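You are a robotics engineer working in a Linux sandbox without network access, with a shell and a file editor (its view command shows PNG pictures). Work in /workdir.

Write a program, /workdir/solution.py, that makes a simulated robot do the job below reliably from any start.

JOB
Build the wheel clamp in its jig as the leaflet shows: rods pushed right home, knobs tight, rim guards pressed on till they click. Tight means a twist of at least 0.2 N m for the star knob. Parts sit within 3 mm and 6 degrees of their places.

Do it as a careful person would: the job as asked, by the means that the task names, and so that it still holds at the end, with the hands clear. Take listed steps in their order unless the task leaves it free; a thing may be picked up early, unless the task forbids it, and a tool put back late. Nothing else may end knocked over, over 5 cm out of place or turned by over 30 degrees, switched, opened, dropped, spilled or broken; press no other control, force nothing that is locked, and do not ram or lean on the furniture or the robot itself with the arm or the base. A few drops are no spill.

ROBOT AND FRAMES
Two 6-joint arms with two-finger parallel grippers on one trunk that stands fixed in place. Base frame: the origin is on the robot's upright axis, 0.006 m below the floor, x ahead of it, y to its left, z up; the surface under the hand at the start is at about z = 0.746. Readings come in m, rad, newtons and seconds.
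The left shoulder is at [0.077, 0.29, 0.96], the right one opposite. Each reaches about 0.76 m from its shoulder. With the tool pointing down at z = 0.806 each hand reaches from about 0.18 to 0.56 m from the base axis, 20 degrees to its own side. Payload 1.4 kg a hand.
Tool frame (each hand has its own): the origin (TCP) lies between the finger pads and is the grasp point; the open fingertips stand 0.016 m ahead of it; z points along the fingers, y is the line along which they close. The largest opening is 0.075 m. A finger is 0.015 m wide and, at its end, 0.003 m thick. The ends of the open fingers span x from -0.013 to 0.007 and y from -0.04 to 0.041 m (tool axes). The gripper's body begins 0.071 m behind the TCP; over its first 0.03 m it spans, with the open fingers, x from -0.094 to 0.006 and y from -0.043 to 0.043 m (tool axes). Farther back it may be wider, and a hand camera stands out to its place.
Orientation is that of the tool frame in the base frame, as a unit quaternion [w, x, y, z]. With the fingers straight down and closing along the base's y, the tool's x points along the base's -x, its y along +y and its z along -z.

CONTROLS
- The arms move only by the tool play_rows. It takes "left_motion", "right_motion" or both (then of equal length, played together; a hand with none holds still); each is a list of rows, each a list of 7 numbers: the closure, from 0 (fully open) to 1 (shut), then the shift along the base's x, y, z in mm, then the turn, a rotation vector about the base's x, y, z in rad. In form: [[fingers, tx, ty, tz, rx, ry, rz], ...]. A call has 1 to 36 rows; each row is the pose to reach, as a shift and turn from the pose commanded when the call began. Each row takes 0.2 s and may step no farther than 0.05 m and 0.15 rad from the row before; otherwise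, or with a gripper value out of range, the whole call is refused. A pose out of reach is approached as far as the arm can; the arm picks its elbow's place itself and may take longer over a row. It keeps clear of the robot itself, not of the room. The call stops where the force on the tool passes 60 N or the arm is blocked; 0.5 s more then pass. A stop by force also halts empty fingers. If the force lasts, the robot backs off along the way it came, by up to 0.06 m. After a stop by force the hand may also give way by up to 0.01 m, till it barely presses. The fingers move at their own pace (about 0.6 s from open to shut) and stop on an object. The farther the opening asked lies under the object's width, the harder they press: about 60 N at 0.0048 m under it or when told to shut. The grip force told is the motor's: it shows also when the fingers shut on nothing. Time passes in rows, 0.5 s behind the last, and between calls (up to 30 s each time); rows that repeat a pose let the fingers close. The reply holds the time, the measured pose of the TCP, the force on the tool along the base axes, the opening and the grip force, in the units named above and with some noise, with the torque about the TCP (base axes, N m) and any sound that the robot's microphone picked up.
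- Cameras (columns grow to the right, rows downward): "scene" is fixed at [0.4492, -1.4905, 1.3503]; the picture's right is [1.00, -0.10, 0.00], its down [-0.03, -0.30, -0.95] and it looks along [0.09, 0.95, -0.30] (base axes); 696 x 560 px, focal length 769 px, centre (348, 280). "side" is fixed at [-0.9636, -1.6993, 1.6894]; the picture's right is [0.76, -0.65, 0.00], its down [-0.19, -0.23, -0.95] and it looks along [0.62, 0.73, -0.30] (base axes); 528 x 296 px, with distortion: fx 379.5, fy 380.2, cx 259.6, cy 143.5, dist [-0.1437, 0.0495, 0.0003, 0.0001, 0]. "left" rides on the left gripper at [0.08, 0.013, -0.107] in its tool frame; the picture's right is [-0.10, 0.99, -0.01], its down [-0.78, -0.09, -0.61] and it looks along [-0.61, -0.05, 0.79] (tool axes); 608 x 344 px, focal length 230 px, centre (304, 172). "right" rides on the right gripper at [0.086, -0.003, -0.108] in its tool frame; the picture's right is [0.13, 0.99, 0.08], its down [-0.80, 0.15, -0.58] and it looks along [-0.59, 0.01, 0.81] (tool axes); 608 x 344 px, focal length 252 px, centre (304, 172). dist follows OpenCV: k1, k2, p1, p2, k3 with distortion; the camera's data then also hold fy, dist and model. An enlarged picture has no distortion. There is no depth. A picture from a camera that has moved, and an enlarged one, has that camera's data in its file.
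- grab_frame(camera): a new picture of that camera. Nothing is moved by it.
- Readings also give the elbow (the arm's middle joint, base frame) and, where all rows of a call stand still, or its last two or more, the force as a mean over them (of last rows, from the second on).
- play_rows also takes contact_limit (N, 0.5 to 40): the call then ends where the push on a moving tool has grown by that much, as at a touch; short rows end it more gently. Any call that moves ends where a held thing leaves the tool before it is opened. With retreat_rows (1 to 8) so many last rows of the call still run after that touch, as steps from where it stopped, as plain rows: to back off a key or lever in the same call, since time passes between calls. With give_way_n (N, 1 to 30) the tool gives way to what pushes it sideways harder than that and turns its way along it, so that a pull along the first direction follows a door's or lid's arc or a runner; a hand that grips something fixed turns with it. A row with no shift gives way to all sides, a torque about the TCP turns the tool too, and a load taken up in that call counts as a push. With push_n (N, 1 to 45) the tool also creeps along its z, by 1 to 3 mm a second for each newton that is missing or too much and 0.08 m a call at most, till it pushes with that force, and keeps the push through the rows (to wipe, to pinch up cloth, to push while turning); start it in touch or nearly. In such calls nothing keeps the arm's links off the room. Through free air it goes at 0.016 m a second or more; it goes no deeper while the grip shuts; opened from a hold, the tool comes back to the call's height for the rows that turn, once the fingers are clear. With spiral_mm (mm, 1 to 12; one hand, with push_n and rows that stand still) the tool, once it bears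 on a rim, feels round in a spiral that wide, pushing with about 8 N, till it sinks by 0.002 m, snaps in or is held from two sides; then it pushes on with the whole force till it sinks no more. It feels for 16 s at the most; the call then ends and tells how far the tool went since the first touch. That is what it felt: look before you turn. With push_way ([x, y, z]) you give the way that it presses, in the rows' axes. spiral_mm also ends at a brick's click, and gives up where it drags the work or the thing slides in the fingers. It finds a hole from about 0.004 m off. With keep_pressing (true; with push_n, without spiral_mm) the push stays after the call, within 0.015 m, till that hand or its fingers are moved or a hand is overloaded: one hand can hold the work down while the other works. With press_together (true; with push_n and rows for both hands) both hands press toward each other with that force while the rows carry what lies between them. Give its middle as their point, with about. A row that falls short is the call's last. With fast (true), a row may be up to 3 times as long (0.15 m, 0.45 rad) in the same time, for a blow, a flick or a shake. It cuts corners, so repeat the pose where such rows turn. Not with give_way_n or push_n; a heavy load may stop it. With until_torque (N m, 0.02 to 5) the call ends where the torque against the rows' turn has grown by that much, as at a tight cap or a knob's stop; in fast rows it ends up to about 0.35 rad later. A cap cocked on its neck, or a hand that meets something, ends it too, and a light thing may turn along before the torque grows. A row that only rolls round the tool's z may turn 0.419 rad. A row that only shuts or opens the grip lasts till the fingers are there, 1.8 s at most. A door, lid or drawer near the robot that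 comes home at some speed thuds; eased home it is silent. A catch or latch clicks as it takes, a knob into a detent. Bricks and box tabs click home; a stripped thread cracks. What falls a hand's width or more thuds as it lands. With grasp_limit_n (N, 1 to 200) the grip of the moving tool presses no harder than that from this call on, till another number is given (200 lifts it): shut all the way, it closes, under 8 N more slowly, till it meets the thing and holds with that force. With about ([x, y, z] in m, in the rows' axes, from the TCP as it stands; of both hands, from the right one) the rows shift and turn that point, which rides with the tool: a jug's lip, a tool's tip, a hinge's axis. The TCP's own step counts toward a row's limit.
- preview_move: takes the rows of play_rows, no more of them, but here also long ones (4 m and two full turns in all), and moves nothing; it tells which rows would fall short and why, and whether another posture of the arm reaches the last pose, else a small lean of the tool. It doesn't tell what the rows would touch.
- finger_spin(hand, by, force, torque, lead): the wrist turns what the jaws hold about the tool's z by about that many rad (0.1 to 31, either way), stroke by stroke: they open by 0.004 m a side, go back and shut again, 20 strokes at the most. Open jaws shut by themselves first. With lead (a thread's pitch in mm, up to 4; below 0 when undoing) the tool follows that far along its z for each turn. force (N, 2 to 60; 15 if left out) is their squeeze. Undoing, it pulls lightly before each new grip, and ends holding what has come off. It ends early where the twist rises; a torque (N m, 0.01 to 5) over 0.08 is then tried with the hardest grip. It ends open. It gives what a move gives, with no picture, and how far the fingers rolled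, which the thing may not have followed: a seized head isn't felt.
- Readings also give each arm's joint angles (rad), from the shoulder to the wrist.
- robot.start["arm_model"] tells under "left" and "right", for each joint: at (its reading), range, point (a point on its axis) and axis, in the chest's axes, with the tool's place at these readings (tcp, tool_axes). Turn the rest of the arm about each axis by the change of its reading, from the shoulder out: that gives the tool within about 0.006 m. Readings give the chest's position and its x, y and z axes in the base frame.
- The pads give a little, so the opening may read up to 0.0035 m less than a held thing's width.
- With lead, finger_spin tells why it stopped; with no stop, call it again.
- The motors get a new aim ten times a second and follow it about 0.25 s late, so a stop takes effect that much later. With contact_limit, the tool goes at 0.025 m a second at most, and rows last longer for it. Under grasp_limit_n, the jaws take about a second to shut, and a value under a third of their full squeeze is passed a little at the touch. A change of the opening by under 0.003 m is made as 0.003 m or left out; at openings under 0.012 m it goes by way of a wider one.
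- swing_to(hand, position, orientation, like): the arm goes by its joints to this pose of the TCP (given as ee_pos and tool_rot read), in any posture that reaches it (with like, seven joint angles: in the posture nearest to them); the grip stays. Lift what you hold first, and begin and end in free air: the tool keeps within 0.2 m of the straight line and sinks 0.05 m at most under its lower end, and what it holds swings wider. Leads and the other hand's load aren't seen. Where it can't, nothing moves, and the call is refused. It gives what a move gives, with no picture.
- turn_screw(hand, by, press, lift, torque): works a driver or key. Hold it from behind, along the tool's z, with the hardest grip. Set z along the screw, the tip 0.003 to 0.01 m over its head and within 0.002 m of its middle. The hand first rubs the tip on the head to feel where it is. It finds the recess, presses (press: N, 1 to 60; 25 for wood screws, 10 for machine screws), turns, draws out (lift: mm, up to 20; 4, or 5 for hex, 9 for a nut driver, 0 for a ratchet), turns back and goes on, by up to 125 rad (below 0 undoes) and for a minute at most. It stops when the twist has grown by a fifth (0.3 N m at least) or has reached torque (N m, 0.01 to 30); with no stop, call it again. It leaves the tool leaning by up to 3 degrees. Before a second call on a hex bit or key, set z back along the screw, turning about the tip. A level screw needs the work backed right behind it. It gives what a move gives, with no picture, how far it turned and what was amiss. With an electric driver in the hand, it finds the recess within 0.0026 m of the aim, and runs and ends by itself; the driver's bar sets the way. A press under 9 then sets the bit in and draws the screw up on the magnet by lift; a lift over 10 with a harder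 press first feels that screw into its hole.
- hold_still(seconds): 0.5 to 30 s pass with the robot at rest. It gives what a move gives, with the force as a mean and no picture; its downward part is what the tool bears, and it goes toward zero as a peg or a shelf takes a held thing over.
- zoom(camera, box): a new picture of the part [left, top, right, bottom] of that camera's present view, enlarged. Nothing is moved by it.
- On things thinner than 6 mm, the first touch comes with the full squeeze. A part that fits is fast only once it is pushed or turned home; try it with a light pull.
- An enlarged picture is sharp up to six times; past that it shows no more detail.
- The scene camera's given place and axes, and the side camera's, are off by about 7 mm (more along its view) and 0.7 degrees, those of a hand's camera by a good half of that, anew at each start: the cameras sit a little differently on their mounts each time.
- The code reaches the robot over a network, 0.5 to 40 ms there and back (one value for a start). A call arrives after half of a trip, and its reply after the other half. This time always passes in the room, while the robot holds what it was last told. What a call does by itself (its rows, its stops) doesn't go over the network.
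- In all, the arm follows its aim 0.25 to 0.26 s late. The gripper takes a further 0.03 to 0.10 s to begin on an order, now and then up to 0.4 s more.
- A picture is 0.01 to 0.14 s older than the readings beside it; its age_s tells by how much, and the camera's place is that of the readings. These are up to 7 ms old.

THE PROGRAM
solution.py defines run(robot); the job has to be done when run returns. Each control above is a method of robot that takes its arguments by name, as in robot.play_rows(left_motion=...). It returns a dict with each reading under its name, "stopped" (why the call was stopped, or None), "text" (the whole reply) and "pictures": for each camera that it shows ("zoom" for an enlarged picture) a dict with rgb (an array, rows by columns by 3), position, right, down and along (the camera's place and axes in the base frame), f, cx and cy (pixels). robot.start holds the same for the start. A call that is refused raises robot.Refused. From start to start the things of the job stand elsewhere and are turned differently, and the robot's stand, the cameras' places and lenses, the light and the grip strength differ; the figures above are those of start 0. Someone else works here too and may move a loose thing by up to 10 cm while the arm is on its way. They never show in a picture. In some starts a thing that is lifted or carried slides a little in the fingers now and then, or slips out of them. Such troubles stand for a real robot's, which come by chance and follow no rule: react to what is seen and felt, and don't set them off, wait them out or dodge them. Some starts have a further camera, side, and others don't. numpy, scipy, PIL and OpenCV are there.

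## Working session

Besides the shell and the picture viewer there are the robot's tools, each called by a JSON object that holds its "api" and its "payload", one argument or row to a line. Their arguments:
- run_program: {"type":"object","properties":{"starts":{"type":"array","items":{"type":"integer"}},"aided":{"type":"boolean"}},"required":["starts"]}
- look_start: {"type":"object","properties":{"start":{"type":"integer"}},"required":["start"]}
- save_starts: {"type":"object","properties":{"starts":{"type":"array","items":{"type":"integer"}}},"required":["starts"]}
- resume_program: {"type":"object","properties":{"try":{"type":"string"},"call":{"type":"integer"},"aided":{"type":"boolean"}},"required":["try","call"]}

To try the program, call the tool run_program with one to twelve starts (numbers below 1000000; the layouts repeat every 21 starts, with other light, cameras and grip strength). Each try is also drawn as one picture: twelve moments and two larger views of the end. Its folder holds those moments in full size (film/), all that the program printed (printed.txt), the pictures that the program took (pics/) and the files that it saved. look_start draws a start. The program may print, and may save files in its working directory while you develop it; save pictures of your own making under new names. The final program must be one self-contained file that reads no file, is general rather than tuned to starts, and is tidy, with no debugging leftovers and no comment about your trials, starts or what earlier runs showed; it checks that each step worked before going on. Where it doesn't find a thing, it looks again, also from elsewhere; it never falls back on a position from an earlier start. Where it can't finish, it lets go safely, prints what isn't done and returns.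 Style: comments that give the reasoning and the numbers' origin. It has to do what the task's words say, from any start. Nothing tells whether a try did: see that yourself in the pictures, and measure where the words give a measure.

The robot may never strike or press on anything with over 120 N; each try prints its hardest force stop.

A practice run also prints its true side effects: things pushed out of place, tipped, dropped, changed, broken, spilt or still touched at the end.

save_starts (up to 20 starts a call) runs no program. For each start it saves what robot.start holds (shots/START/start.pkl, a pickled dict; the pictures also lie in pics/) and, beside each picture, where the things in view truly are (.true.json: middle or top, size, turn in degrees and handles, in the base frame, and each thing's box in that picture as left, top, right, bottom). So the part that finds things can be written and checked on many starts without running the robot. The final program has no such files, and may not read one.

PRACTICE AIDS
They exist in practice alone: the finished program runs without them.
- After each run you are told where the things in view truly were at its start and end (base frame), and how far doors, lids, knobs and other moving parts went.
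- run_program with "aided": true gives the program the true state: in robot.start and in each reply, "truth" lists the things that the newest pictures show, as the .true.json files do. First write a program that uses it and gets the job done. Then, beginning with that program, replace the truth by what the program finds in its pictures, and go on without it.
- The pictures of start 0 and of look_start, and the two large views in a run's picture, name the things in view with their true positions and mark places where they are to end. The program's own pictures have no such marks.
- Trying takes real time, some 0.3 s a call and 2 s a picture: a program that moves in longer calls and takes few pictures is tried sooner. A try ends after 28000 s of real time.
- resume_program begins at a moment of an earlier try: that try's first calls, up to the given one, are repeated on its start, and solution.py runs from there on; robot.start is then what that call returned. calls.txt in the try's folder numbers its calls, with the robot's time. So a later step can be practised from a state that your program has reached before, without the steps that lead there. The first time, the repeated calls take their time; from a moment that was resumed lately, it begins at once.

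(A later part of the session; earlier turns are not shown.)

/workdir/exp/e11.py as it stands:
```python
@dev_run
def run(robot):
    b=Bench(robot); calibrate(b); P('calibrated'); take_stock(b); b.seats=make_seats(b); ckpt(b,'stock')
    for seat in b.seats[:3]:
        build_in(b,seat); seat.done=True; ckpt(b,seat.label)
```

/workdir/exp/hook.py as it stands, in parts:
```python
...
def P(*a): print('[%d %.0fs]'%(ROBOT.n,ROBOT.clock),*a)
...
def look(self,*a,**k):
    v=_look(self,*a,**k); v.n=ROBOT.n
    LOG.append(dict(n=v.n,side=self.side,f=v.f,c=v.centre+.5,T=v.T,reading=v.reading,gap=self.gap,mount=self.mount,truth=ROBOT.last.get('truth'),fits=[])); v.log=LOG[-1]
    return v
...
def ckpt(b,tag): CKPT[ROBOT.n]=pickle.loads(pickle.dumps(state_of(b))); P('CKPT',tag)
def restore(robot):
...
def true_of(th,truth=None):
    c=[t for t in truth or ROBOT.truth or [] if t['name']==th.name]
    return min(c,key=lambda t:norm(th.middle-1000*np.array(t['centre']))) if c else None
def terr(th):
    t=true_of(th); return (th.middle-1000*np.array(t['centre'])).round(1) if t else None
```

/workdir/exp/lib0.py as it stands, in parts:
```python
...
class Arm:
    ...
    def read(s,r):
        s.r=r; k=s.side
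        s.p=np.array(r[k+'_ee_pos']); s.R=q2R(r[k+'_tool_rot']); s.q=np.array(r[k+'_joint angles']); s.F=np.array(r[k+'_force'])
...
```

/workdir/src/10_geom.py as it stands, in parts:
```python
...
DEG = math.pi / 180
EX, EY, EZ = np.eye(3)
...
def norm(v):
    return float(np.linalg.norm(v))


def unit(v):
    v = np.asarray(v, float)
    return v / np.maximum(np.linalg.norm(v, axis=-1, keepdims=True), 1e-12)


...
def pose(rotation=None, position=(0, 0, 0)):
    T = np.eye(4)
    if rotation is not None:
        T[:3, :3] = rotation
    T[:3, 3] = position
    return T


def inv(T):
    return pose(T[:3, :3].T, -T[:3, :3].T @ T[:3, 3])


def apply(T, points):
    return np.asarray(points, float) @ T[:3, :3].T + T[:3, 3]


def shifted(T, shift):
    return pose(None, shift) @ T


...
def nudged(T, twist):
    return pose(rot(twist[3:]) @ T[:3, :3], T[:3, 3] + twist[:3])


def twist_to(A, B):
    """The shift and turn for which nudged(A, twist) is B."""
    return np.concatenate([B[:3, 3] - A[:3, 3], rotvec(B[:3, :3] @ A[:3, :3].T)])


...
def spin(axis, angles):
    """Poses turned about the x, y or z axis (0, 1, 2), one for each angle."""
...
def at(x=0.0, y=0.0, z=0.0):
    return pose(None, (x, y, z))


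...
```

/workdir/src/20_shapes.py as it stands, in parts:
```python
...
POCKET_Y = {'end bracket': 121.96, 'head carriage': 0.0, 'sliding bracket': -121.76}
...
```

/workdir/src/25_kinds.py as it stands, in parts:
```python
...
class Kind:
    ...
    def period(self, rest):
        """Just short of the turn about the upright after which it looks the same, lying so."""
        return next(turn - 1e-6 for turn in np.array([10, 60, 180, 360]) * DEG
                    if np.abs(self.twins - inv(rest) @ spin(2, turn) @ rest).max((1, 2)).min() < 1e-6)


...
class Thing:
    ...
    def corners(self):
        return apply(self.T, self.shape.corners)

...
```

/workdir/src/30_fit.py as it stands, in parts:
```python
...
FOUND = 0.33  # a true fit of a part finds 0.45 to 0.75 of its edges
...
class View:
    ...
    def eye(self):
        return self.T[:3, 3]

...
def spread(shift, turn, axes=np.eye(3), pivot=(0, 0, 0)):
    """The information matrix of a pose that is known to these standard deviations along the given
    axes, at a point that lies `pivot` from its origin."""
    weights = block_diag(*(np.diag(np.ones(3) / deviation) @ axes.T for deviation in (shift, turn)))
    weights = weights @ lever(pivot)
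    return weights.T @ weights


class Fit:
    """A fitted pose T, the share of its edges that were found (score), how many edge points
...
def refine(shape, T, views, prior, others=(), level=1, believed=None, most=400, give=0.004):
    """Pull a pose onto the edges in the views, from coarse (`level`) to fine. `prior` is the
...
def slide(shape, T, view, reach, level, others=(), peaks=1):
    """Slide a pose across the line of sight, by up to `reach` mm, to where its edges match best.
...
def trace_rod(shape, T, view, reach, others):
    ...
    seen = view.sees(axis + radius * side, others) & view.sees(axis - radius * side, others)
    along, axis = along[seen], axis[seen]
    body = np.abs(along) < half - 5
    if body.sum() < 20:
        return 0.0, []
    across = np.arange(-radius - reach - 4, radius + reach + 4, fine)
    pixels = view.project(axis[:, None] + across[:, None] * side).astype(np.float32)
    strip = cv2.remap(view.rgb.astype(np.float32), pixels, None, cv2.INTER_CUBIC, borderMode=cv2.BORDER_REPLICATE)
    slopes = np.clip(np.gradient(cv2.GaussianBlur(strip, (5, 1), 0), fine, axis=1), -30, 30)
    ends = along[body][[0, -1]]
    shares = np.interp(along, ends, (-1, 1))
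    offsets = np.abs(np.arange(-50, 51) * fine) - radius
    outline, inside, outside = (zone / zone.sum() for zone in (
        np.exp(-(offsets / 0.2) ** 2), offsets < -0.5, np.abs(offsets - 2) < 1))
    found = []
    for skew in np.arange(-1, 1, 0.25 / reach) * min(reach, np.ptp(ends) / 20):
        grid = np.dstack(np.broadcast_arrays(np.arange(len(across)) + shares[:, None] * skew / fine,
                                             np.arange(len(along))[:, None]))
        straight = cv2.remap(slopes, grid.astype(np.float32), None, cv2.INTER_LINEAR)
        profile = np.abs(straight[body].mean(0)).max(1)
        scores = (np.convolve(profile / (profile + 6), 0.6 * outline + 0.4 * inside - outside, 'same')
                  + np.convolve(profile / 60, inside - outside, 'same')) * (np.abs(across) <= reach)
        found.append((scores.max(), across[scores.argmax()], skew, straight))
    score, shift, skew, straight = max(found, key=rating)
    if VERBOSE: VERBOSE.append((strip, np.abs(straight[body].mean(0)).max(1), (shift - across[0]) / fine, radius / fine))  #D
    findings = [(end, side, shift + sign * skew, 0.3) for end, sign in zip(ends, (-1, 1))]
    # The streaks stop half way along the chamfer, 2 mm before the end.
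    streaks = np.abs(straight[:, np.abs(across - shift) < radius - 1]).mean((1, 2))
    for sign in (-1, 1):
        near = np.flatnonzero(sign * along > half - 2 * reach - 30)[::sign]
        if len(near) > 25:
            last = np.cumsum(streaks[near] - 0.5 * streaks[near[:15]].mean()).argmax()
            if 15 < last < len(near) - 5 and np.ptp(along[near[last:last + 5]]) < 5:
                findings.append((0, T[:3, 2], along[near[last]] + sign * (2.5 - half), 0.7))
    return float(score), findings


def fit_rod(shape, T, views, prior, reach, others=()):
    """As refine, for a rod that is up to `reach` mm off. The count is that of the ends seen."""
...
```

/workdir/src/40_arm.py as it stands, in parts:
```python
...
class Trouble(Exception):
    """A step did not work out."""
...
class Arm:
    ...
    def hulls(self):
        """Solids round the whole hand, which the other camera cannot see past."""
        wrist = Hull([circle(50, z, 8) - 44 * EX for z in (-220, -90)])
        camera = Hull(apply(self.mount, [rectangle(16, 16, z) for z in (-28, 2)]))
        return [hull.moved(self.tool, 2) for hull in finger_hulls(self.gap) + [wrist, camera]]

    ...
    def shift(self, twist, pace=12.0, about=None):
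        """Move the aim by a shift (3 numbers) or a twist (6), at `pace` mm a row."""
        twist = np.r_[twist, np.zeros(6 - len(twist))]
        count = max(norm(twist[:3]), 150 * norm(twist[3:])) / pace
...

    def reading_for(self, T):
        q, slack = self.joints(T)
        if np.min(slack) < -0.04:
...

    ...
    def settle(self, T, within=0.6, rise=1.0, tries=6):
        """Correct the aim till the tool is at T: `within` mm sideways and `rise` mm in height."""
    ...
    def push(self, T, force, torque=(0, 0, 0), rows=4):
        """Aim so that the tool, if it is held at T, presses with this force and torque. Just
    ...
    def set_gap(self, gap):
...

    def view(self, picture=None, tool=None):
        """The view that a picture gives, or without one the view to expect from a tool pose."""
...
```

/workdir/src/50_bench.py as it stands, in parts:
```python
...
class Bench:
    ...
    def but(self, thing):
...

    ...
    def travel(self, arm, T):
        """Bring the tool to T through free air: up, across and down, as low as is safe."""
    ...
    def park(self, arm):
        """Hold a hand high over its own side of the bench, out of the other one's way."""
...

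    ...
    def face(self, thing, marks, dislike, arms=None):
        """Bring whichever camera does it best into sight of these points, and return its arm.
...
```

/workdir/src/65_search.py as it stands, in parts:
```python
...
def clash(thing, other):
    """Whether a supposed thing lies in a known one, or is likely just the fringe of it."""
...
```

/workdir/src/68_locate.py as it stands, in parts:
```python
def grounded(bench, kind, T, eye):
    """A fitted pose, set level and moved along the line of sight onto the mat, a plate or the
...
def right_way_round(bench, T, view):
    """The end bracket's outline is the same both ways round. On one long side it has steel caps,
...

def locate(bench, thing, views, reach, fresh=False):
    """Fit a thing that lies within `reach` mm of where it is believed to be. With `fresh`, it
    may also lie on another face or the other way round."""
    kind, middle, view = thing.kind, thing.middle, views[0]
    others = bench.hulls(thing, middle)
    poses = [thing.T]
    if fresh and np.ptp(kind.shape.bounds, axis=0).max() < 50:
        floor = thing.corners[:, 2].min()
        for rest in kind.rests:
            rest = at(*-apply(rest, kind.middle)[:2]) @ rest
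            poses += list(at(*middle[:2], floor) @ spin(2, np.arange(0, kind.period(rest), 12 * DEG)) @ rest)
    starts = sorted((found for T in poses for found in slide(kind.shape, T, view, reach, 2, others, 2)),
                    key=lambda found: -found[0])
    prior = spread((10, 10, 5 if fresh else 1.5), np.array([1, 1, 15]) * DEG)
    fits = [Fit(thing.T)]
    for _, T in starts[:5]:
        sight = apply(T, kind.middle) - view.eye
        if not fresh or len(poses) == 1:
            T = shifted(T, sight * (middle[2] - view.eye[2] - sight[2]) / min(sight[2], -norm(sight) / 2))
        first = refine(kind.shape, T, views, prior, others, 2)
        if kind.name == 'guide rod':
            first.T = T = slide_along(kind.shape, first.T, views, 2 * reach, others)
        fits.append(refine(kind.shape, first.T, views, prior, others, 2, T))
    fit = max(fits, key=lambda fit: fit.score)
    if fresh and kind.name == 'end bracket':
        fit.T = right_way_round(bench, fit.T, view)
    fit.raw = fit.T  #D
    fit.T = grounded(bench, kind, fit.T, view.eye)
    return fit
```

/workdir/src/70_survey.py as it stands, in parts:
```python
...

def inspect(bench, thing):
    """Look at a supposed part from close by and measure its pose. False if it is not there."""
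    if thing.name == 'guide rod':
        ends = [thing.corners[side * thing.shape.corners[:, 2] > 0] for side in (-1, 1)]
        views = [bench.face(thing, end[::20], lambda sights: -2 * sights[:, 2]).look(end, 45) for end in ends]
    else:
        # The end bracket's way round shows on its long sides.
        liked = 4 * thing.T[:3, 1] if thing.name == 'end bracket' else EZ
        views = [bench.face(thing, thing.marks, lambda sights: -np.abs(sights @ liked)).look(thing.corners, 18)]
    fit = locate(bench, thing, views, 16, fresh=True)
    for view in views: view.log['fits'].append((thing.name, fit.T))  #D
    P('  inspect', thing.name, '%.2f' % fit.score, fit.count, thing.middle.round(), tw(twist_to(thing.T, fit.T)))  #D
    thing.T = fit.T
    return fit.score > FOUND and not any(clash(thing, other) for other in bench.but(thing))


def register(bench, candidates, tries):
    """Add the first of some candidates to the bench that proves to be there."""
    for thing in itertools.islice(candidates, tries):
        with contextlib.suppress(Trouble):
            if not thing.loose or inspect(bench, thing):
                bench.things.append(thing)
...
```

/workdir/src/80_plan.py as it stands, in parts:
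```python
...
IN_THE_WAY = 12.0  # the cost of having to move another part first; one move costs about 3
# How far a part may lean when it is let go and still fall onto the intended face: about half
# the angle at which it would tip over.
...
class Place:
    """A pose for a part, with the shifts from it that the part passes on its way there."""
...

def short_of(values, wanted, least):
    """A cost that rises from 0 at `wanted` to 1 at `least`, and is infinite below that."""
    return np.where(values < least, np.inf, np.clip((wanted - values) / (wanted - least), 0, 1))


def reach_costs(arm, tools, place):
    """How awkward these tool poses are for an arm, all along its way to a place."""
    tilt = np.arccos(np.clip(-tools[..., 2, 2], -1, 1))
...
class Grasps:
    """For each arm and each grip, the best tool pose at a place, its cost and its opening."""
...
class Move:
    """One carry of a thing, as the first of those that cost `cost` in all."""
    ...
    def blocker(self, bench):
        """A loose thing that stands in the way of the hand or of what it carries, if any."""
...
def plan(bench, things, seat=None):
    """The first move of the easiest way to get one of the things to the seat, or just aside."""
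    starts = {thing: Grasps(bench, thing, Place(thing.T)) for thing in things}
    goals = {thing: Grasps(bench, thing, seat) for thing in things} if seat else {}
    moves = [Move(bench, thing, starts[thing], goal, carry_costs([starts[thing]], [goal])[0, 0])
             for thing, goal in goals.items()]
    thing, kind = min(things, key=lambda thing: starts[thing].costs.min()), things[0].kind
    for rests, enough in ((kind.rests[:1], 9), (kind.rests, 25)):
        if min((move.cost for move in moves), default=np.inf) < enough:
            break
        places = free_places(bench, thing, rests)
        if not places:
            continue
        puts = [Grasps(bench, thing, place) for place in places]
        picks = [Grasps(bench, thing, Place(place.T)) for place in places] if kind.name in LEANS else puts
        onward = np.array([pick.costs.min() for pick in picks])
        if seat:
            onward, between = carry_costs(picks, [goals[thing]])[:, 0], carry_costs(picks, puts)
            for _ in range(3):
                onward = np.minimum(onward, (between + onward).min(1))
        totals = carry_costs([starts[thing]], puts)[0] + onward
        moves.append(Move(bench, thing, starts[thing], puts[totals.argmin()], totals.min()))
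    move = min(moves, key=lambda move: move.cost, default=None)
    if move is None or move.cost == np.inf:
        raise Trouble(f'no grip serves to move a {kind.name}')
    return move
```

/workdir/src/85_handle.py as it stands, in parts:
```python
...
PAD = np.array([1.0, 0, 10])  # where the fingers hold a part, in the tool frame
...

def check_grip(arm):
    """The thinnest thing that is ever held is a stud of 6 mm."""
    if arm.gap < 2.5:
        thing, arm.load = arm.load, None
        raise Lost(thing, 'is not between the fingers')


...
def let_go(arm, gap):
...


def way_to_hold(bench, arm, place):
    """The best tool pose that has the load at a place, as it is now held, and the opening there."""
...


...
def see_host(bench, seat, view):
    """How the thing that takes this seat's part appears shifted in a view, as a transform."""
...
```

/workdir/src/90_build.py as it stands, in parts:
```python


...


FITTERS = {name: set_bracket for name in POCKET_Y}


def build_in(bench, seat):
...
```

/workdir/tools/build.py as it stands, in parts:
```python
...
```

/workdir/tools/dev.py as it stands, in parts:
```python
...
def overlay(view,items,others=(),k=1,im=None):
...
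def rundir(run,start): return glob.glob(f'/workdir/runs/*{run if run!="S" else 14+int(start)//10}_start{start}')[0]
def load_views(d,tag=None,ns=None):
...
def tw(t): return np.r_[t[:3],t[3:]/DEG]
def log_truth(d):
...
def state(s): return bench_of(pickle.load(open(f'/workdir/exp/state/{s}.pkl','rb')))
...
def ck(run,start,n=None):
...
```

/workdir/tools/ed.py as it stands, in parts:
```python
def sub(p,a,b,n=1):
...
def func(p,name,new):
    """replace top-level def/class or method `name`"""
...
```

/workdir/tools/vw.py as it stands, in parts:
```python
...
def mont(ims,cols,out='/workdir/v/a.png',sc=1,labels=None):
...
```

View /workdir/v/a.png

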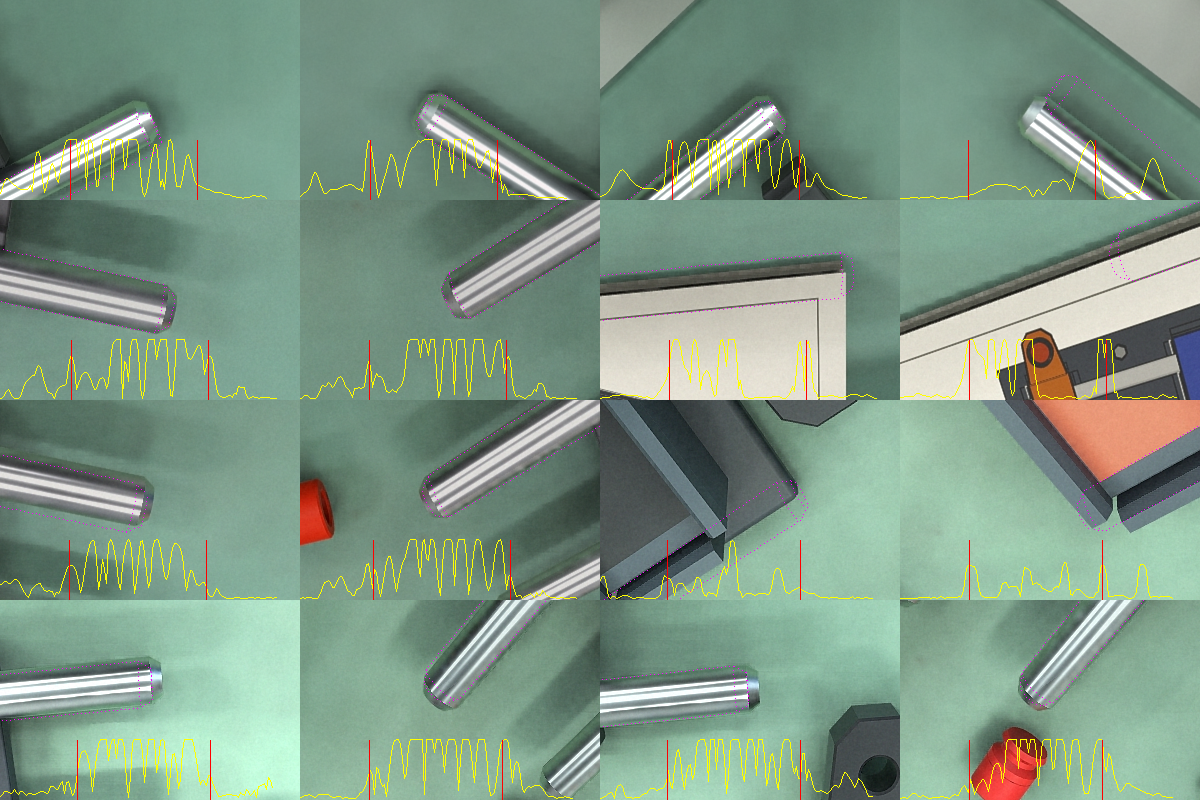

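```bash
cd /workdir && cat > /tmp/b.py <<'E'
import sys; sys.path.insert(0,'/workdir/tools')
from dev import *
for s in range(20):
    b=state(s); TR=log_truth(rundir('S',s)); sz={t['name']:np.array(t['size'])*1000/b.scale for t in TR}
    print(s,'%.3f'%b.scale,*[sz[n].round(1) for n in ('guide rod','end bracket','clamp claw','star knob','rim guard')])
E
python3 /tmp/b.py
```

```text
0 0.998 [ 13.   13.  316.7] [ 36.1 176.4  30.1] [20.  20.  61.1] [35.1 31.1 29.1] [18. 18. 21.]
1 1.074 [ 13.   13.  316.5] [ 36.3 176.9  29.8] [20.5 19.5 61.4] [35.4 30.7 28.9] [17.7 17.7 21.4]
2 1.003 [ 13.   13.  316.2] [ 35.9 176.6  29.9] [20.9 19.9 61.8] [34.9 30.9 28.9] [18.  18.  20.9]
3 1.046 [ 12.4  13.4 315.6] [ 36.3 176.9  29.6] [20.1 20.1 61.2] [35.4 30.6 28.7] [17.2 17.2 21. ]
4 1.047 [ 12.4  13.4 316.2] [ 36.3 176.7  29.6] [20.1 20.1 61.1] [35.3 30.6 28.7] [17.2 17.2 21. ]
5 1.021 [ 12.7  12.7 316.3] [ 36.2 176.3  29.4] [20.6 19.6 61.7] [35.3 30.4 28.4] [17.6 17.6 21.5]
6 1.019 [ 12.8  12.8 317. ] [ 36.3 176.7  29.4] [20.6 19.6 61.8] [35.3 30.4 28.5] [17.7 17.7 21.6]
7 1.046 [ 12.4  13.4 317.4] [ 36.3 176.8  29.6] [20.1 20.1 61.2] [35.4 30.6 28.7] [18.2 18.2 21. ]
8 1.034 [ 12.6  12.6 316.2] [ 36.7 176.9  30. ] [20.3 20.3 61.9] [35.8 30.9 29. ] [17.4 17.4 21.3]
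9 1.038 [ 12.5  13.5 316. ] [ 36.6 176.3  29.9] [20.2 20.2 61.7] [35.6 30.8 28.9] [17.3 17.3 21.2]
10 1.025 [ 12.7  12.7 317. ] [ 36.1 177.5  30.2] [20.5 19.5 61.5] [35.1 30.2 29.3] [17.6 17.6 21.5]
11 1.020 [ 12.7  12.7 316.8] [ 36.3 177.5  29.4] [20.6 19.6 61.8] [35.3 30.4 28.4] [17.7 17.7 21.6]
12 1.036 [ 12.5  12.5 316.6] [ 36.7 176.7  29.9] [20.3 20.3 61.8] [35.7 30.9 29. ] [17.4 17.4 21.2]
13 1.001 [ 13.   13.  316.6] [ 36.  176.8  30. ] [21.  20.  61.9] [35. 31. 29.] [18. 18. 21.]
14 1.003 [ 13.   13.  317.1] [ 35.9 177.5  29.9] [20.9 19.9 61.8] [35.9 30.9 28.9] [17.9 17.9 21.9]
15 1.012 [ 12.9  12.9 316.3] [ 36.6 177.   29.7] [20.8 19.8 61.3] [35.6 30.6 28.7] [17.8 17.8 21.7]
16 1.000 [ 13.   13.  316.1] [ 36.  177.1  30. ] [20. 20. 61.] [35. 31. 29.] [18. 18. 21.]
17 1.008 [ 12.9  12.9 317.3] [ 36.7 177.5  29.7] [20.8 19.8 61.5] [35.7 30.7 28.8] [17.8 17.8 21.8]
18 1.031 [ 12.6  12.6 316.2] [ 35.9 176.5  30.1] [20.4 20.4 61.1] [34.9 31.  29.1] [17.5 17.5 21.3]
19 0.995 [ 13.1  13.1 316.4] [ 36.2 176.8  30.1] [20.1 20.1 61.3] [35.2 31.1 29.1] [18.1 18.1 21.1]
```

```bash
cd /workdir && python3 - <<'E'
import sys; sys.path.insert(0,'tools')
from ed import *
sub('30_','fine, axis=1), -30, 30)','fine, axis=1), -120, 120)')
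sub('30_','''        scores = (np.convolve(profile / (profile + 6), 0.6 * outline + 0.4 * inside - outside, 'same')
                  + np.convolve(profile / 60, inside - outside, 'same')) * (np.abs(across) <= reach)
''','''        sharpness = np.convolve(profile ** 2, inside, 'same') ** 0.25 / 7
        scores = np.convolve(profile / (profile + 15), 0.5 * outline + 0.7 * inside - 1.2 * outside, 'same')
        scores *= sharpness * (np.abs(across) <= reach)
''')
sub('30_',"    # The streaks stop half way along the chamfer, 2 mm before the end.\n","    # The streaks lie on the side towards the camera, and stop 2.5 mm before the end, on the chamfer.\n    eye = apply(inv(T), view.eye)\n")
sub('30_',"                findings.append((0, T[:3, 2], along[near[last]] + sign * (2.5 - half), 0.7))",
"""                end = along[near[last]] + (eye[2] - along[near[last]]) * 0.8 * radius / norm(eye[:2])
                findings.append((0, T[:3, 2], end + sign * (2.5 - half), 0.7))""")
E
cat > /tmp/a.py <<'E'
import sys; sys.path.insert(0,'/workdir/tools')
import dev
from dev import *
ims=[]; rng=np.random.default_rng(1)
for st,ns in ((0,[(105,108),(111,114)]),(1,[(102,105),(106,109),(110,113)]),(18,[(101,104),(105,108),(109,112)])):
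    d=rundir('020',st); b=ck('020',st); TR=[t for t in log_truth(d) if t['name']=='guide rod']; sh=b.kinds['guide rod'].shape
    for a,c in ns:
        V=load_views(d,ns=range(a,c+1)); T0=V[0].log['fits'][0][1]
        t=min(TR,key=lambda t:norm(1000*np.array(t['centre'][:2])-T0[:2,3])); T=at(*1000*np.array(t['centre']))@spin(2,(t['yaw']+90)*DEG)@spin(1,90*DEG)
        if norm(T[:2,3]-T0[:2,3])>60: T=T0
        E=[]
        for k in range(10):
            dev.VERBOSE=[0]*(k==9)
            f=fit_rod(sh,nudged(T,rng.normal(size=6)*[4,8,0,0,0,.01]),V,spread((15,15,1),np.array([.2,.2,5])*DEG),18); E.append(np.r_[tw(twist_to(T,f.T))[[0,1,2,5]],f.score,f.count])
        print(st,a,np.mean(E,0),np.ptp(E,axis=0))
        for v in V: ims.append(overlay(v,[(sh,f.T)],k=2)[244:444,458:758])
mont(ims,4)
E
rm -f v/a.png; python3 /tmp/a.py
```

```text
[('0.41', ['-152:-1.7', '-87:-1.1', '0:-13.8']), ('0.52', ['66:-1.3', '152:0.1', '0:-12.0'])]
[('0.41', ['-152:-0.2', '-71:0.3', '0:-1.8']), ('0.58', ['77:-0.6', '152:-0.1', '0:1.0'])]
0 105 [0.15 4.27 0.04 0.52 0.41 2.  ] [1.87 0.91 0.96 0.69 0.01 0.  ]
[('0.54', ['-152:0.4', '-91:0.4', '0:-5.9']), ('0.45', ['87:-1.7', '152:-1.1', '0:-0.6'])]
[('0.52', ['-152:-0.2', '-88:0.3', '0:-1.9']), ('0.45', ['89:-0.4', '152:0.1', '0:2.5'])]
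0 111 [-0.51  3.19 -0.01 -0.03  0.45  2.  ] [0.14 0.45 0.01 0.11 0.01 0.  ]
[('0.49', ['-164:12.6', '-69:10.5', '0:8.4']), ('0.51', ['118:6.0', '164:5.4', '0:5.9'])]
[('0.53', ['-164:0.1', '-77:0.1', '0:0.4']), ('0.49', ['101:-0.3', '164:0.2', '0:-0.1'])]
1 102 [ 2.9  -1.39  0.01 -0.39  0.48  2.  ] [2.11 0.84 0.05 0.91 0.04 0.  ]
[('0.49', ['-164:-2.1', '-33:-0.8', '0:3.2']), ('0.53', ['109:-0.1', '164:0.4'])]
[('0.48', ['-164:0.1', '-38:0.1', '0:0.2']), ('0.53', ['106:-0.1', '164:-0.1'])]
1 106 [-0.55 -1.68  0.01  0.28  0.48  1.  ] [0.44 0.77 0.06 0.14 0.01 0.  ]
[('0.43', ['-164:4.7', '-84:5.1', '0:1.3']), ('0.54', ['103:0.8', '164:1.0', '0:1.8'])]
[('0.45', ['-164:-0.6', '-85:0.9', '0:-0.7']), ('0.52', ['99:-1.0', '164:0.5', '0:0.8'])]
1 110 [ 3.48  0.27  0.19 -1.02  0.45  2.  ] [0.13 0.67 0.05 0.07 0.01 0.  ]
[('0.23', ['-157:2.5', '-60:3.1', '0:-4.6']), ('0.27', ['88:7.2', '157:7.2', '0:0.5'])]
[('0.23', ['-157:2.5', '-60:3.0', '0:-4.6']), ('0.13', ['88:2.0', '157:4.0', '0:-9.3'])]
18 101 [-0.42  0.84  0.    0.08  0.14  0.  ] [12.43 21.16  0.    1.28  0.22  0.  ]
[('0.49', ['-157:7.1', '-60:6.5', '0:8.5']), ('0.62', ['130:4.6', '157:4.6', '0:13.7'])]
[('0.52', ['-157:-0.8', '-70:-0.8', '0:-2.5']), ('0.59', ['115:0.4', '157:0.4', '0:3.7'])]
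18 105 [ 2.18 -2.2   0.11 -0.14  0.54  2.  ] [0.51 0.68 0.18 0.18 0.03 0.  ]
[('0.54', ['-157:-0.2', '-64:-0.2', '0:4.5']), ('0.55', ['122:1.2', '157:1.6', '0:10.7'])]
[('0.53', ['-157:0.2', '-72:-0.3', '0:-2.5']), ('0.56', ['114:-0.8', '157:-0.4', '0:2.7'])]
18 109 [ 2.01 -2.47  0.02 -0.18  0.54  2.  ] [0.12 0.52 0.13 0.05 0.02 0.  ]
```

View /workdir/v/a.png

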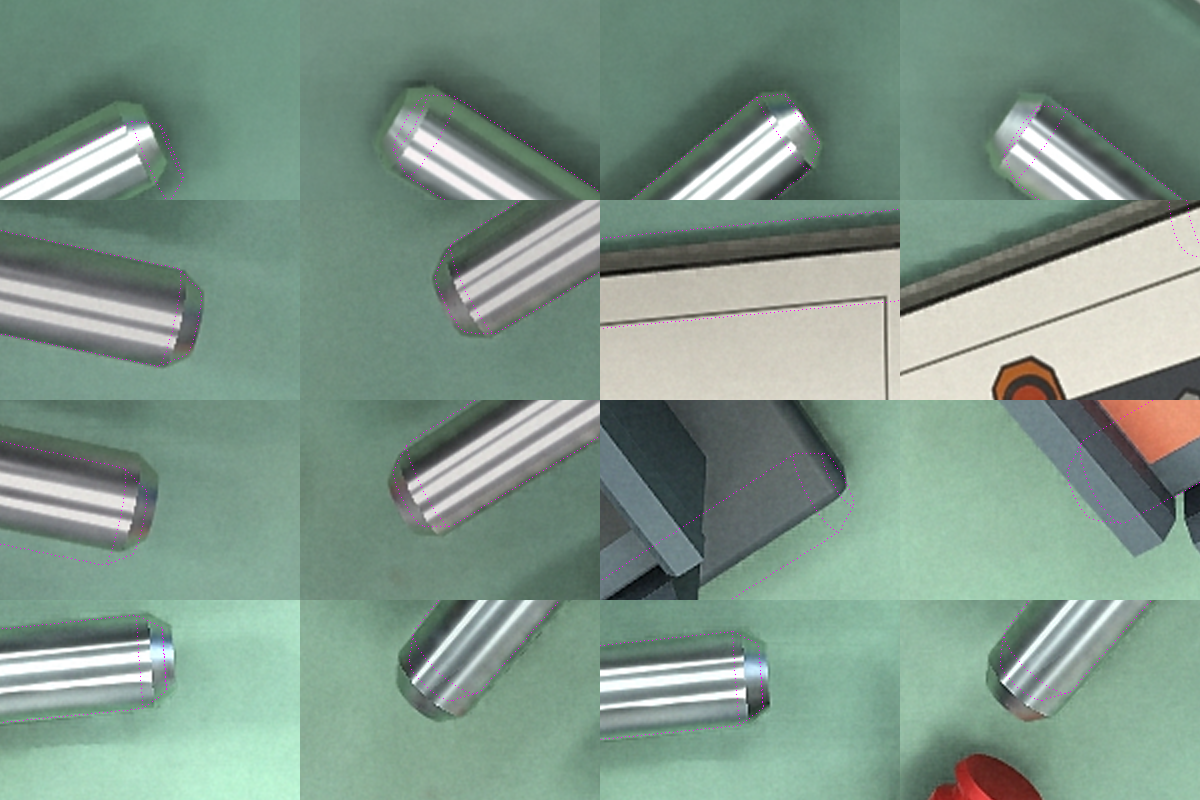

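```bash
cd /workdir && python3 - <<'E'
import sys; sys.path.insert(0,'tools')
from ed import *
sub('30_','''    offsets = np.abs(np.arange(-50, 51) * fine) - radius
    outline, inside, outside = (zone / zone.sum() for zone in (
        np.exp(-(offsets / 0.2) ** 2), offsets < -0.5, np.abs(offsets - 2) < 1))
''','''    # The streaks are where the rod mirrors the room above the horizon, and not the plain mat.
    offsets = np.arange(-50, 51) * fine
    beyond = np.abs(offsets) - radius
    mirrored = 2 * np.arcsin(np.clip(offsets / radius, -1, 1)) - math.asin(side[2])
    outline, inside, outside = (zone / zone.sum() for zone in (
        np.exp(-(beyond / 0.2) ** 2), (beyond < -0.3) & (np.abs(mirrored) < 90 * DEG), np.abs(beyond - 2) < 1))
''')
sub('30_','np.convolve(profile','np.correlate(profile',0)
E
rm -f v/a.png; python3 /tmp/a.py | awk 'NR%3!=1'
```

```text
[('0.48', ['-152:0.1', '-66:-0.4', '0:-1.8']), ('0.67', ['77:-0.2', '152:-0.2', '0:0.9'])]
0 105 [-0.38  4.13  0.24  0.74  0.48  2.  ] [0.18 0.77 0.24 0.11 0.01 0.  ]
[('0.57', ['-152:0.2', '-88:0.2', '0:-1.9']), ('0.48', ['89:-0.7', '152:0.3', '0:2.5'])]
0 111 [-0.5   3.19 -0.01 -0.03  0.48  2.  ] [0.13 0.45 0.01 0.11 0.02 0.  ]
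[('0.60', ['-164:0.1', '-77:0.1', '0:0.4']), ('0.57', ['101:-0.3', '164:0.2', '0:-0.1'])]
1 102 [ 2.3  -1.3   0.02 -0.66  0.57  2.  ] [0.1  0.35 0.03 0.07 0.04 0.  ]
[('0.44', ['-164:-1.2', '-40:2.3', '0:0.5']), ('0.48', ['110:-1.4', '164:0.4'])]
1 106 [-8.79 -1.18  0.88 -2.78  0.45  1.  ] [9.13 0.88 0.96 3.37 0.01 0.  ]
[('0.50', ['-164:0.1', '-85:0.1', '0:0.3']), ('0.59', ['100:-0.3', '164:0.2', '0:0.8'])]
1 110 [ 2.14  0.36  0.04 -0.5   0.5   2.  ] [0.09 0.83 0.07 0.07 0.01 0.  ]
[('0.26', ['-157:2.5', '-60:3.0', '0:-4.6']), ('0.17', ['88:2.2', '157:3.7', '0:-9.3'])]
18 101 [2.35 0.77 0.01 0.22 0.19 0.2 ] [16.92 21.16  0.05  1.1   0.21  1.  ]
[('0.56', ['-157:1.0', '-70:0.5', '0:-2.5']), ('0.69', ['115:-0.0', '157:-0.0', '0:3.7'])]
18 105 [ 1.74 -2.24  0.03 -0.18  0.57  2.  ] [0.97 0.74 0.17 0.36 0.03 0.  ]
[('0.58', ['-157:0.2', '-72:-0.3', '0:-2.5']), ('0.64', ['114:-0.6', '157:-0.6', '0:2.7'])]
18 109 [ 2.03 -2.52  0.01 -0.19  0.6   2.  ] [0.15 0.6  0.13 0.04 0.04 0.  ]
```

```bash
cd /workdir && python3 - <<'E'
import sys; sys.path.insert(0,'tools')
from ed import *
func('68_','locate','''
def locate(bench, thing, views, reach, fresh=False):
    """Fit a thing that lies within `reach` mm of where it is believed to be. With `fresh`, its
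    height is not known well, and a small one may also lie on another face."""
    kind, middle, view = thing.kind, thing.middle, views[0]
    others = bench.hulls(thing, middle)
    prior = spread((10, 10, 6 if fresh else 1.5), np.array([1, 1, 15]) * DEG)
    poses, fits = [thing.T], [Fit(thing.T)]
    if kind.name == 'guide rod':
        poses, fits = [], [fit_rod(kind.shape, thing.T, views, prior, reach, others)]
    elif fresh and np.ptp(kind.shape.bounds, axis=0).max() < 50:
        floor = thing.corners[:, 2].min()
        for rest in kind.rests:
            rest = at(*-apply(rest, kind.middle)[:2]) @ rest
            poses += list(at(*middle[:2], floor) @ spin(2, np.arange(0, kind.period(rest), 12 * DEG)) @ rest)
    starts = [found for T in poses for found in slide(kind.shape, T, view, reach, 2, others, 2)]
    for _, T in sorted(starts, key=rating)[-5:]:
        sight = apply(T, kind.middle) - view.eye
        if len(poses) == 1:
            T = shifted(T, sight * (middle[2] - view.eye[2] - sight[2]) / min(sight[2], -norm(sight) / 2))
        rough = refine(kind.shape, T, views, prior, others, 2)
        fits.append(refine(kind.shape, rough.T, views, prior, others, 2, T))
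    fit = max(fits, key=lambda fit: fit.score)
    fit.raw = fit.T  #D
    fit.T = grounded(bench, kind, fit.T, view.eye)
    return fit
''')
func('70_','inspect','''
def inspect(bench, thing):
    """Look at a supposed part from close by and measure its pose. False if it is not there."""
    def close_up(points, margin, dislike):
        return bench.face(thing, points[::len(points) // 12], dislike).look(points, margin)

    if thing.name == 'guide rod':
        # It is too long for one picture. Its ends, seen from either side, also give its height.
        across = np.cross(thing.T[:3, 2], EZ)
        views = [close_up(thing.corners[side * thing.shape.corners[:, 2] > 0], 50,
                          lambda sights: -3 * sights @ (EZ + side * across)) for side in (-1, 1)]
    else:
        # The end bracket's way round shows on its long sides.
        liked = 4 * thing.T[:3, 1] if thing.name == 'end bracket' else EZ
        views = [close_up(thing.corners, 18, lambda sights: -np.abs(sights @ liked))]
    fit = locate(bench, thing, views, 18, fresh=True)
    thing.T = right_way_round(bench, fit.T, views[0]) if thing.name == 'end bracket' else fit.T
    for view in views: view.log['fits'].append((thing.name, thing.T))  #D
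    P('  inspect', thing.name, '%.2f' % fit.score, fit.count, thing.middle.round(), 'dz %.1f' % (fit.raw[2, 3] - fit.T[2, 3]), terr(thing))  #D
    return fit.score > FOUND and not any(clash(thing, other) for other in bench.but(thing))
''')
func('80_','short_of','''
def short_of(values, wanted, least):
    """A cost that rises from 0 at `wanted` to 1 at `least`. A little below that will do for a
    part that is in the hand already, but not for a plan."""
    share = np.maximum((wanted - values) / (wanted - least), 0)
    return share * np.select([share > 1.3, share > 1], [np.inf, TOO_TIGHT], 1)
''')
sub('80_',"# How far a part may lean","TOO_TIGHT = 1000.0\n# How far a part may lean")
sub('80_',"move.cost == np.inf","move.cost >= TOO_TIGHT")
s=open('src/90_build.py').read()
s=s.replace('''FITTERS = {name: set_bracket for name in POCKET_Y}
''','''def sight_rod(bench, arm, seat, order):
    """Measure the held rod against the sliding bracket. The hand's own fingers hide the rod's tip,
    so the other hand looks, from above and from the side."""
    rod, tool = arm.load, arm.tool
    mouth = seat.depth - rod.shape.bounds[1, 2]
    marks = apply(seat.T, np.arange(mouth + 10, mouth + 130, 15)[:, None] * EZ)
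    views = []
    for liked in (EZ + bench.jig.T[:3, 0], -bench.jig.T[:3, 0] - EZ / 2)[::order]:
        other = bench.face(rod, marks[:5], lambda sights: -5 * sights @ liked, [bench.other(arm)])
        views.append(other.look(np.vstack([marks, seat.host.thing.corners]), 5))
        views[-1].T = inv(see_host(bench, seat, views[-1])) @ views[-1].T
        views[-1].log['T'] = views[-1].T; views[-1].log['fits'] = [(seat.host.name, seat.host.T)]  #D
    prior = spread(4, np.array([1, 4, 1]) * DEG, tool[:3, :3], apply(tool, PAD) - rod.middle)
    fit = fit_rod(rod.shape, rod.T, views, prior, 16, bench.hulls(rod) + arm.hulls())
    for view in views: view.log['fits'].append((rod.name, fit.T))  #D
    P('  rod %.2f' % fit.score, fit.count, tw(twist_to(rod.T, fit.T)), [unit(v.eye - marks[0]) for v in views])  #D
    if fit.score < FOUND:
        raise Trouble('the rod in the hand could not be seen')
    rod.T, arm.hold = fit.T, inv(tool) @ fit.T


def glide(arm, T, way, stride=20.0):
    """Move along `way` so as to end at T, and take out the drift across it after every stride.
    Gives up where the tool trails by 12 mm. Returns how far it is left short."""
    ahead, count = unit(way), math.ceil(norm(way) / stride)
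    goals = [arm.reading_for(shifted(T, share * way)) for share in np.linspace(-1, 0, count + 1)]
    for last, goal in zip(goals, goals[1:]):
        miss = twist_to(arm.reading, last)
        trailing = miss[:3] @ ahead
        P('    glide', tw(miss), arm.force)  #D
        if trailing > 12:
            break
        miss[:3] -= trailing * ahead
        arm.shift(twist_to(last, goal) + 0.6 * miss, 6)
    return (T[:3, 3] - arm.tool[:3, 3]) @ ahead


def fit_in_rod(bench, arm, seat):
    rod, ahead = arm.load, -seat.T[:3, 2]
    tool, gap = way_to_hold(bench, arm, seat)
    home = tool @ arm.hold
    bench.travel(arm, shifted(tool, seat.way[0] - 15 * ahead))
    arm.settle(shifted(tool, seat.way[0]), 1.0, 1.5, 3)
    for attempt in range(4):
        sight_rod(bench, arm, seat, (-1) ** attempt)
        tool = home @ inv(arm.hold)
        miss = np.cross(apply(rod.T, rod.shape.bounds * EZ) - home[:3, 3], ahead)
        P('  miss', miss.ravel(), terr(rod))  #D
        if np.abs(miss).max() < 1.2:
            break
        arm.settle(shifted(tool, seat.way[0]), 0.15, 0.5, 5)
    seat.tool = tool; seat.gap = gap  #D
    bench.park(bench.other(arm))
    short = glide(arm, shifted(tool, seat.way[1]), seat.way[1] - seat.way[0], 10)
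    P('short', short)  #D
    let_go(arm, gap)
    rod.T, rod.seat, seat.thing = shifted(seat.T, seat.way[1] - short * ahead), seat, rod
    arm.look(); P(terr(rod)); ckpt(bench, 'rod half')  #D
    shove_rod(bench, seat)


def shove_rod(bench, seat):
    rod, ahead = seat.thing, -seat.T[:3, 2]
    way = (seat.T[:3, 3] - rod.middle) @ ahead * ahead
    grasps = Grasps(bench, rod, Place(seat.T, (-way, 0 * EZ)), rod.kind.shoves)
    move = Move(bench, rod, grasps, grasps, grasps.costs.min())
    arm, move.pick = move.arm, shifted(move.put, -way)
    P('shove', arm.side, move.cost, move.put[:3, 2], move.put[:3, 0], move.blocker(bench), grasps.costs)  #D
    arm.opening = move.gap
    bench.travel(arm, shifted(move.pick, 25 * EZ))
    arm.settle(move.pick, 0.8, 0.8, 4)
    arm.set_gap(0)
    short = glide(arm, move.put, way)
    for force in (0, 4, 8, 12, 16, 20, 25, 30):
        arm.push(move.put, force * ahead)
        arm.look(); P('push', force, tw(twist_to(arm.tool, move.put)), arm.force, arm.sounds, apply(inv(seat.T), 1000 * np.array(true_of(rod)['centre'])))  #D
    arm.push(move.put, 0 * ahead)
    let_go(arm, move.gap)
    rod.T = seat.T


FITTERS = {name: set_bracket for name in POCKET_Y} | {'guide rod': fit_in_rod}
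''')
open('src/90_build.py','w').write(s)
sub('85_','''    check_grip(arm)
    shape, tool''','''    check_grip(arm)
    if arm.load.name == 'guide rod':
        return
    shape, tool''')
open('exp/e12.py','w').write('''@dev_run
def run(robot):
    b=restore(robot); b.unseen=0
    for seat in [s for s in b.seats if not s.done][:COUNT]:
        build_in(b,seat); seat.done=True; ckpt(b,seat.label)
COUNT=1
''')
E
python3 tools/build.py exp/hook.py exp/e12.py 020:0:274
```

```text
2240 lines
```

{"api": "resume_program", "payload": {
  "try": "020_start0",
  "call": 274,
  "aided": true
}}

```text
start 0: the program ran to its end; ended at 538 s after 108 calls; force stops 0; side effects: none; picture: runs/021_start0/film.png
truly, at the start (base frame, m): end bracket middle [0.624, 0.329, 0.761], turned 100.0 degrees; head carriage middle [0.361, 0.375, 0.767], turned -129.0 degrees; sliding bracket middle [0.468, 0.47, 0.767], turned 1.0 degrees; guide rod middle [0.321, 0.015, 0.752], turned -178.0 degrees; guide rod middle [0.424, 0.062, 0.752], turned -175.0 degrees; clamp claw middle [0.492, -0.306, 0.776], turned -147.0 degrees; clamp claw middle [0.569, -0.329, 0.776], turned 156.0 degrees; clamp claw middle [0.707, -0.271, 0.776], turned 81.0 degrees; clamp claw middle [0.638, -0.112, 0.776], turned 62.0 degrees; star knob middle [0.568, -0.154, 0.76], turned -154.0 degrees; star knob middle [0.721, -0.175, 0.76], turned -150.0 degrees; rim guard middle [0.479, -0.156, 0.755], turned 150.0 degrees; rim guard middle [0.325, -0.253, 0.755], turned -50.0 degrees; rim guard middle [0.422, -0.455, 0.755], turned 158.0 degrees; rim guard middle [0.407, -0.4, 0.762], turned 31.0 degrees
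truly, at the end (base frame, m): end bracket middle [0.534, 0.201, 0.792], turned -86.0 degrees; head carriage middle [0.542, 0.079, 0.799], turned -86.0 degrees; sliding bracket middle [0.55, -0.041, 0.799], turned -86.0 degrees; guide rod middle [0.321, 0.015, 0.752], turned -178.0 degrees; guide rod middle [0.58, 0.061, 0.791], turned 4.0 degrees; clamp claw middle [0.492, -0.306, 0.776], turned -147.0 degrees; clamp claw middle [0.569, -0.329, 0.776], turned 156.0 degrees; clamp claw middle [0.707, -0.271, 0.776], turned 81.0 degrees; clamp claw middle [0.638, -0.112, 0.776], turned 62.0 degrees; star knob middle [0.568, -0.154, 0.76], turned -153.0 degrees; star knob middle [0.721, -0.175, 0.76], turned -150.0 degrees; rim guard middle [0.479, -0.156, 0.755], turned 150.0 degrees; rim guard middle [0.325, -0.253, 0.755], turned -50.0 degrees; rim guard middle [0.422, -0.455, 0.755], turned 158.0 degrees; rim guard middle [0.407, -0.4, 0.762], turned 31.0 degrees; leaflet middle [0.869, 0.093, 0.878], turned -88.0 degrees
```

```bash
cd /workdir; tools/pr 021 0 100 200; ls runs/021_start0 runs/021_start0/pics | head -40; head -3 runs/021_start0/calls.txt; tail -2 runs/021_start0/calls.txt
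```

```text
[0 0s] move guide rod [431.  63. 759.] right 20/10 to far guide rod
[5 413s]   locate 0.45 0 [-5.06 -0.51  0.    0.    0.    0.04] dz -0.0
[8 415s]   locate 0.47 0 [-2.24 -0.24  0.    0.    0.    0.54] dz -0.0
[11 417s]   locate 0.44 0 [-0.4  -0.04  0.   -0.    0.    0.  ] dz -0.0
[22 438s]   host 0.57 312 [-0.43  1.26  0.17 -0.38  0.29 -0.12]
[24 440s]   host 0.51 324 [-0.72  1.15  1.09 -0.49  0.66 -0.08]
[24 440s]   rod 0.69 2 [ 0.34 -2.42 -6.79  0.17  0.01 -0.52] [array([-0.73,  0.33,  0.59]), array([-0.9 ,  0.15,  0.42])]
[24 440s]   miss [ 6.44  0.44 -0.86  5.59  0.38  2.21] [ 2.   5.5 -1.2]
[31 445s]   host 0.50 324 [-0.66  1.15  1.08 -0.48  0.65 -0.07]
[33 447s]   host 0.58 311 [ 0.61  3.43  0.42 -0.22  0.46  0.01]
[33 447s]   rod 0.76 2 [ 0.39  1.48 -0.09 -0.15 -0.02  0.08] [array([-0.9 ,  0.15,  0.42]), array([-0.74,  0.32,  0.59])]
[33 447s]   miss [-1.3  -0.09  0.33 -0.16 -0.01 -0.1 ] [ 2.3  5.6 -1.5]
[40 452s]   host 0.58 313 [ 0.73  3.44  0.79 -0.13  0.47 -0.01]
[42 454s]   host 0.54 323 [-0.8   1.24  1.15 -0.46  0.64 -0.  ]
[42 454s]   rod 0.65 2 [ 0.79 -0.32 -1.58  0.32  0.02  0.52] [array([-0.74,  0.32,  0.59]), array([-0.9 ,  0.14,  0.42])]
[42 454s]   miss [ 5.09  0.35  1.43  2.3   0.16 -2.95] [ 3.4  5.6 -1.9]
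[49 458s]   host 0.54 323 [-0.81  1.23  1.13 -0.47  0.64 -0.01]
[51 460s]   host 0.57 309 [ 0.83  3.69  0.42 -0.2   0.44  0.01]
[51 460s]   rod 0.77 2 [ 0.02 -0.57 -0.01 -0.    0.   -0.  ] [array([-0.9 ,  0.14,  0.42]), array([-0.74,  0.32,  0.59])]
[51 460s]   miss [-0.46 -0.03 -1.57  0.75  0.05 -0.15] [ 3.4  6.1 -2.4]
[57 469s]     glide [ 0.71 -1.26  0.01  0.03  0.06 -0.42] [ 0.2  0.6 -3.1]
[58 471s]     glide [ 0.94 -1.22  0.47 -0.09 -0.15 -0.6 ] [ 2.1  0.  -3.5]
[59 472s]     glide [ 1.16 -1.48  1.73 -0.29 -0.36  0.12] [-2.2 -0.4 -4.3]
[60 473s]     glide [-0.72 -2.14  1.09  0.12  0.03 -0.17] [ 0.4 -1.  -5.1]
[61 475s]     glide [-0.8  -0.3   0.85  0.03  0.08 -0.02] [ 1.2 -0.5 -4.4]
[62 476s]     glide [-0.19 -0.75  0.51 -0.03 -0.04  0.05] [-1.9 -1.  -4.4]
[63 477s]     glide [ 0.21 -0.81  0.07  0.05  0.01  0.15] [ 2.6 -0.3 -4.6]
[64 479s]     glide [ 0.62  0.94 -1.06  0.65 -0.06  0.04] [-6.  -1.4 -5.4]
[65 480s]     glide [-0.19  2.19 -0.3   0.5   0.05 -0.06] [-6.  -1.2 -4.6]
[66 481s]     glide [ 1.2   1.03  1.07 -0.08 -0.11  0.29] [ 6.1  0.9 -4.6]
[67 483s]     glide [-0.71  0.88 -0.36  0.14  0.03 -0.26] [-5.9 -1.5 -4.7]
[68 484s]     glide [-0.64  3.02  0.41  0.32 -0.16 -0.15] [-4.8 -0.9 -4.6]
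[69 485s]     glide [-0.26  2.67 -0.11  0.06  0.05  0.06] [-6.2 -1.8 -6. ]
[70 487s]     glide [ 0.4   2.01 -0.24  0.08  0.01  0.06] [-6.3 -2.1 -4.7]
[71 488s]     glide [-0.24  2.45  0.23 -0.07 -0.03  0.04] [-6.5 -2.3 -5.2]
[72 489s] short 2.3659176722069044
[75 492s] [3.1 6.5 0.8]
[75 492s] CKPT rod half
[75 492s] shove right 2.2600448859676083 [ 0.09  0.65 -0.75] [ 0.16 -0.76 -0.63] None [[  inf  5.49  3.02  2.49  2.26  3.13  5.2    inf 15.94 14.38  2.49  2.88  3.4   4.23]
 [  inf   inf   inf   inf   inf   inf   inf   inf   inf   inf   inf   inf   inf   inf]]
[81 508s]     glide [ 0.43 -0.65  2.93 -0.18  0.17 -0.14] [0.  0.  1.1]
[82 510s]     glide [ 0.25  1.2   2.17  0.14 -0.17 -0.08] [ 5.7 -2.6  0.3]
[83 512s]     glide [ 0.74  1.56  1.03  0.39 -0.23  0.15] [ 5.6 -1.8 -0.2]
[84 514s]     glide [ 0.52  2.03  1.49  0.17 -0.21  0.03] [-3.9 -0.2  1.4]
[85 515s]     glide [ 0.68  2.91  0.06  0.68 -0.26  0.11] [-2.8 -1.4 -2. ]
[86 517s]     glide [0.72 3.41 0.64 0.42 0.01 0.24] [-0.2 -2.1 -0.4]
[87 519s]     glide [ 0.43  3.9   0.33  0.59 -0.31  0.21] [3.2 0.5 0.3]
[88 520s]     glide [ 0.12  5.71  0.62  0.41  0.19 -0.01] [-4.2 -2.1  0.8]
[91 524s] push 0 [0.52 2.76 0.65 0.68 0.23 0.04] [ 0.  -0.5 -1.1] [] [-2.08 -0.79 11.91]
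[93 525s] push 4 [ 0.41 -1.47  0.71 -0.01  0.21 -0.38] [-3.6 -0.7 -1.5] [] [-2.8   0.21  7.85]
[95 526s] push 8 [ 0.49 -6.49 -0.19 -0.89  0.52 -0.73] [ 6.3 -2.7 -0.8] [] [-2.53  0.21  3.86]
[97 528s] push 12 [ 0.79 -7.92 -0.81 -1.04  0.3  -0.86] [ 4.4 -6.1 -2.3] [] [-2.53  0.21  3.86]
[99 529s] push 16 [ 1.07 -9.39 -1.03 -1.34  0.36 -1.07] [ -0.9 -10.6  -2.8] [] [-2.53  0.21  3.86]
[101 531s] push 20 [  1.12 -11.29  -1.35  -1.76   0.6   -1.35] [  3.5 -14.3  -1.5] [] [-2.53  0.21  3.86]
[103 532s] push 25 [  1.96 -13.57  -2.3   -2.31   0.8   -1.52] [ 10.3 -17.5  -2.3] [] [-2.53  0.21  3.86]
[105 533s] push 30 [  1.78 -15.52  -3.64  -2.6    0.69  -1.72] [ -2.2 -23.8  -3. ] [] [-2.53  0.21  3.86]
[108 538s] CKPT far guide rod
[108 538s] end; cpu 2
runs/021_start0:
calls.txt
ckpt.pkl
film
film.png
log.pkl
pics
play.pkl
printed.txt
solution.py

runs/021_start0/pics:
310_zoom.json
310_zoom.png
315_zoom.json
315_zoom.png
318_zoom.json
318_zoom.png
322_zoom.json
322_zoom.png
326_zoom.json
326_zoom.png
334_zoom.json
334_zoom.png
336_zoom.json
336_zoom.png
343_zoom.json
343_zoom.png
345_zoom.json
345_zoom.png
352_zoom.json
352_zoom.png
354_zoom.json
354_zoom.png
361_zoom.json
361_zoom.png
363_zoom.json
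363_zoom.png
389_right.json
389_right.png
1 2.6 s play_rows
2 6.0 s play_rows
3 6.0 s zoom
381 536.3 s play_rows
382 538.2 s play_rows
```

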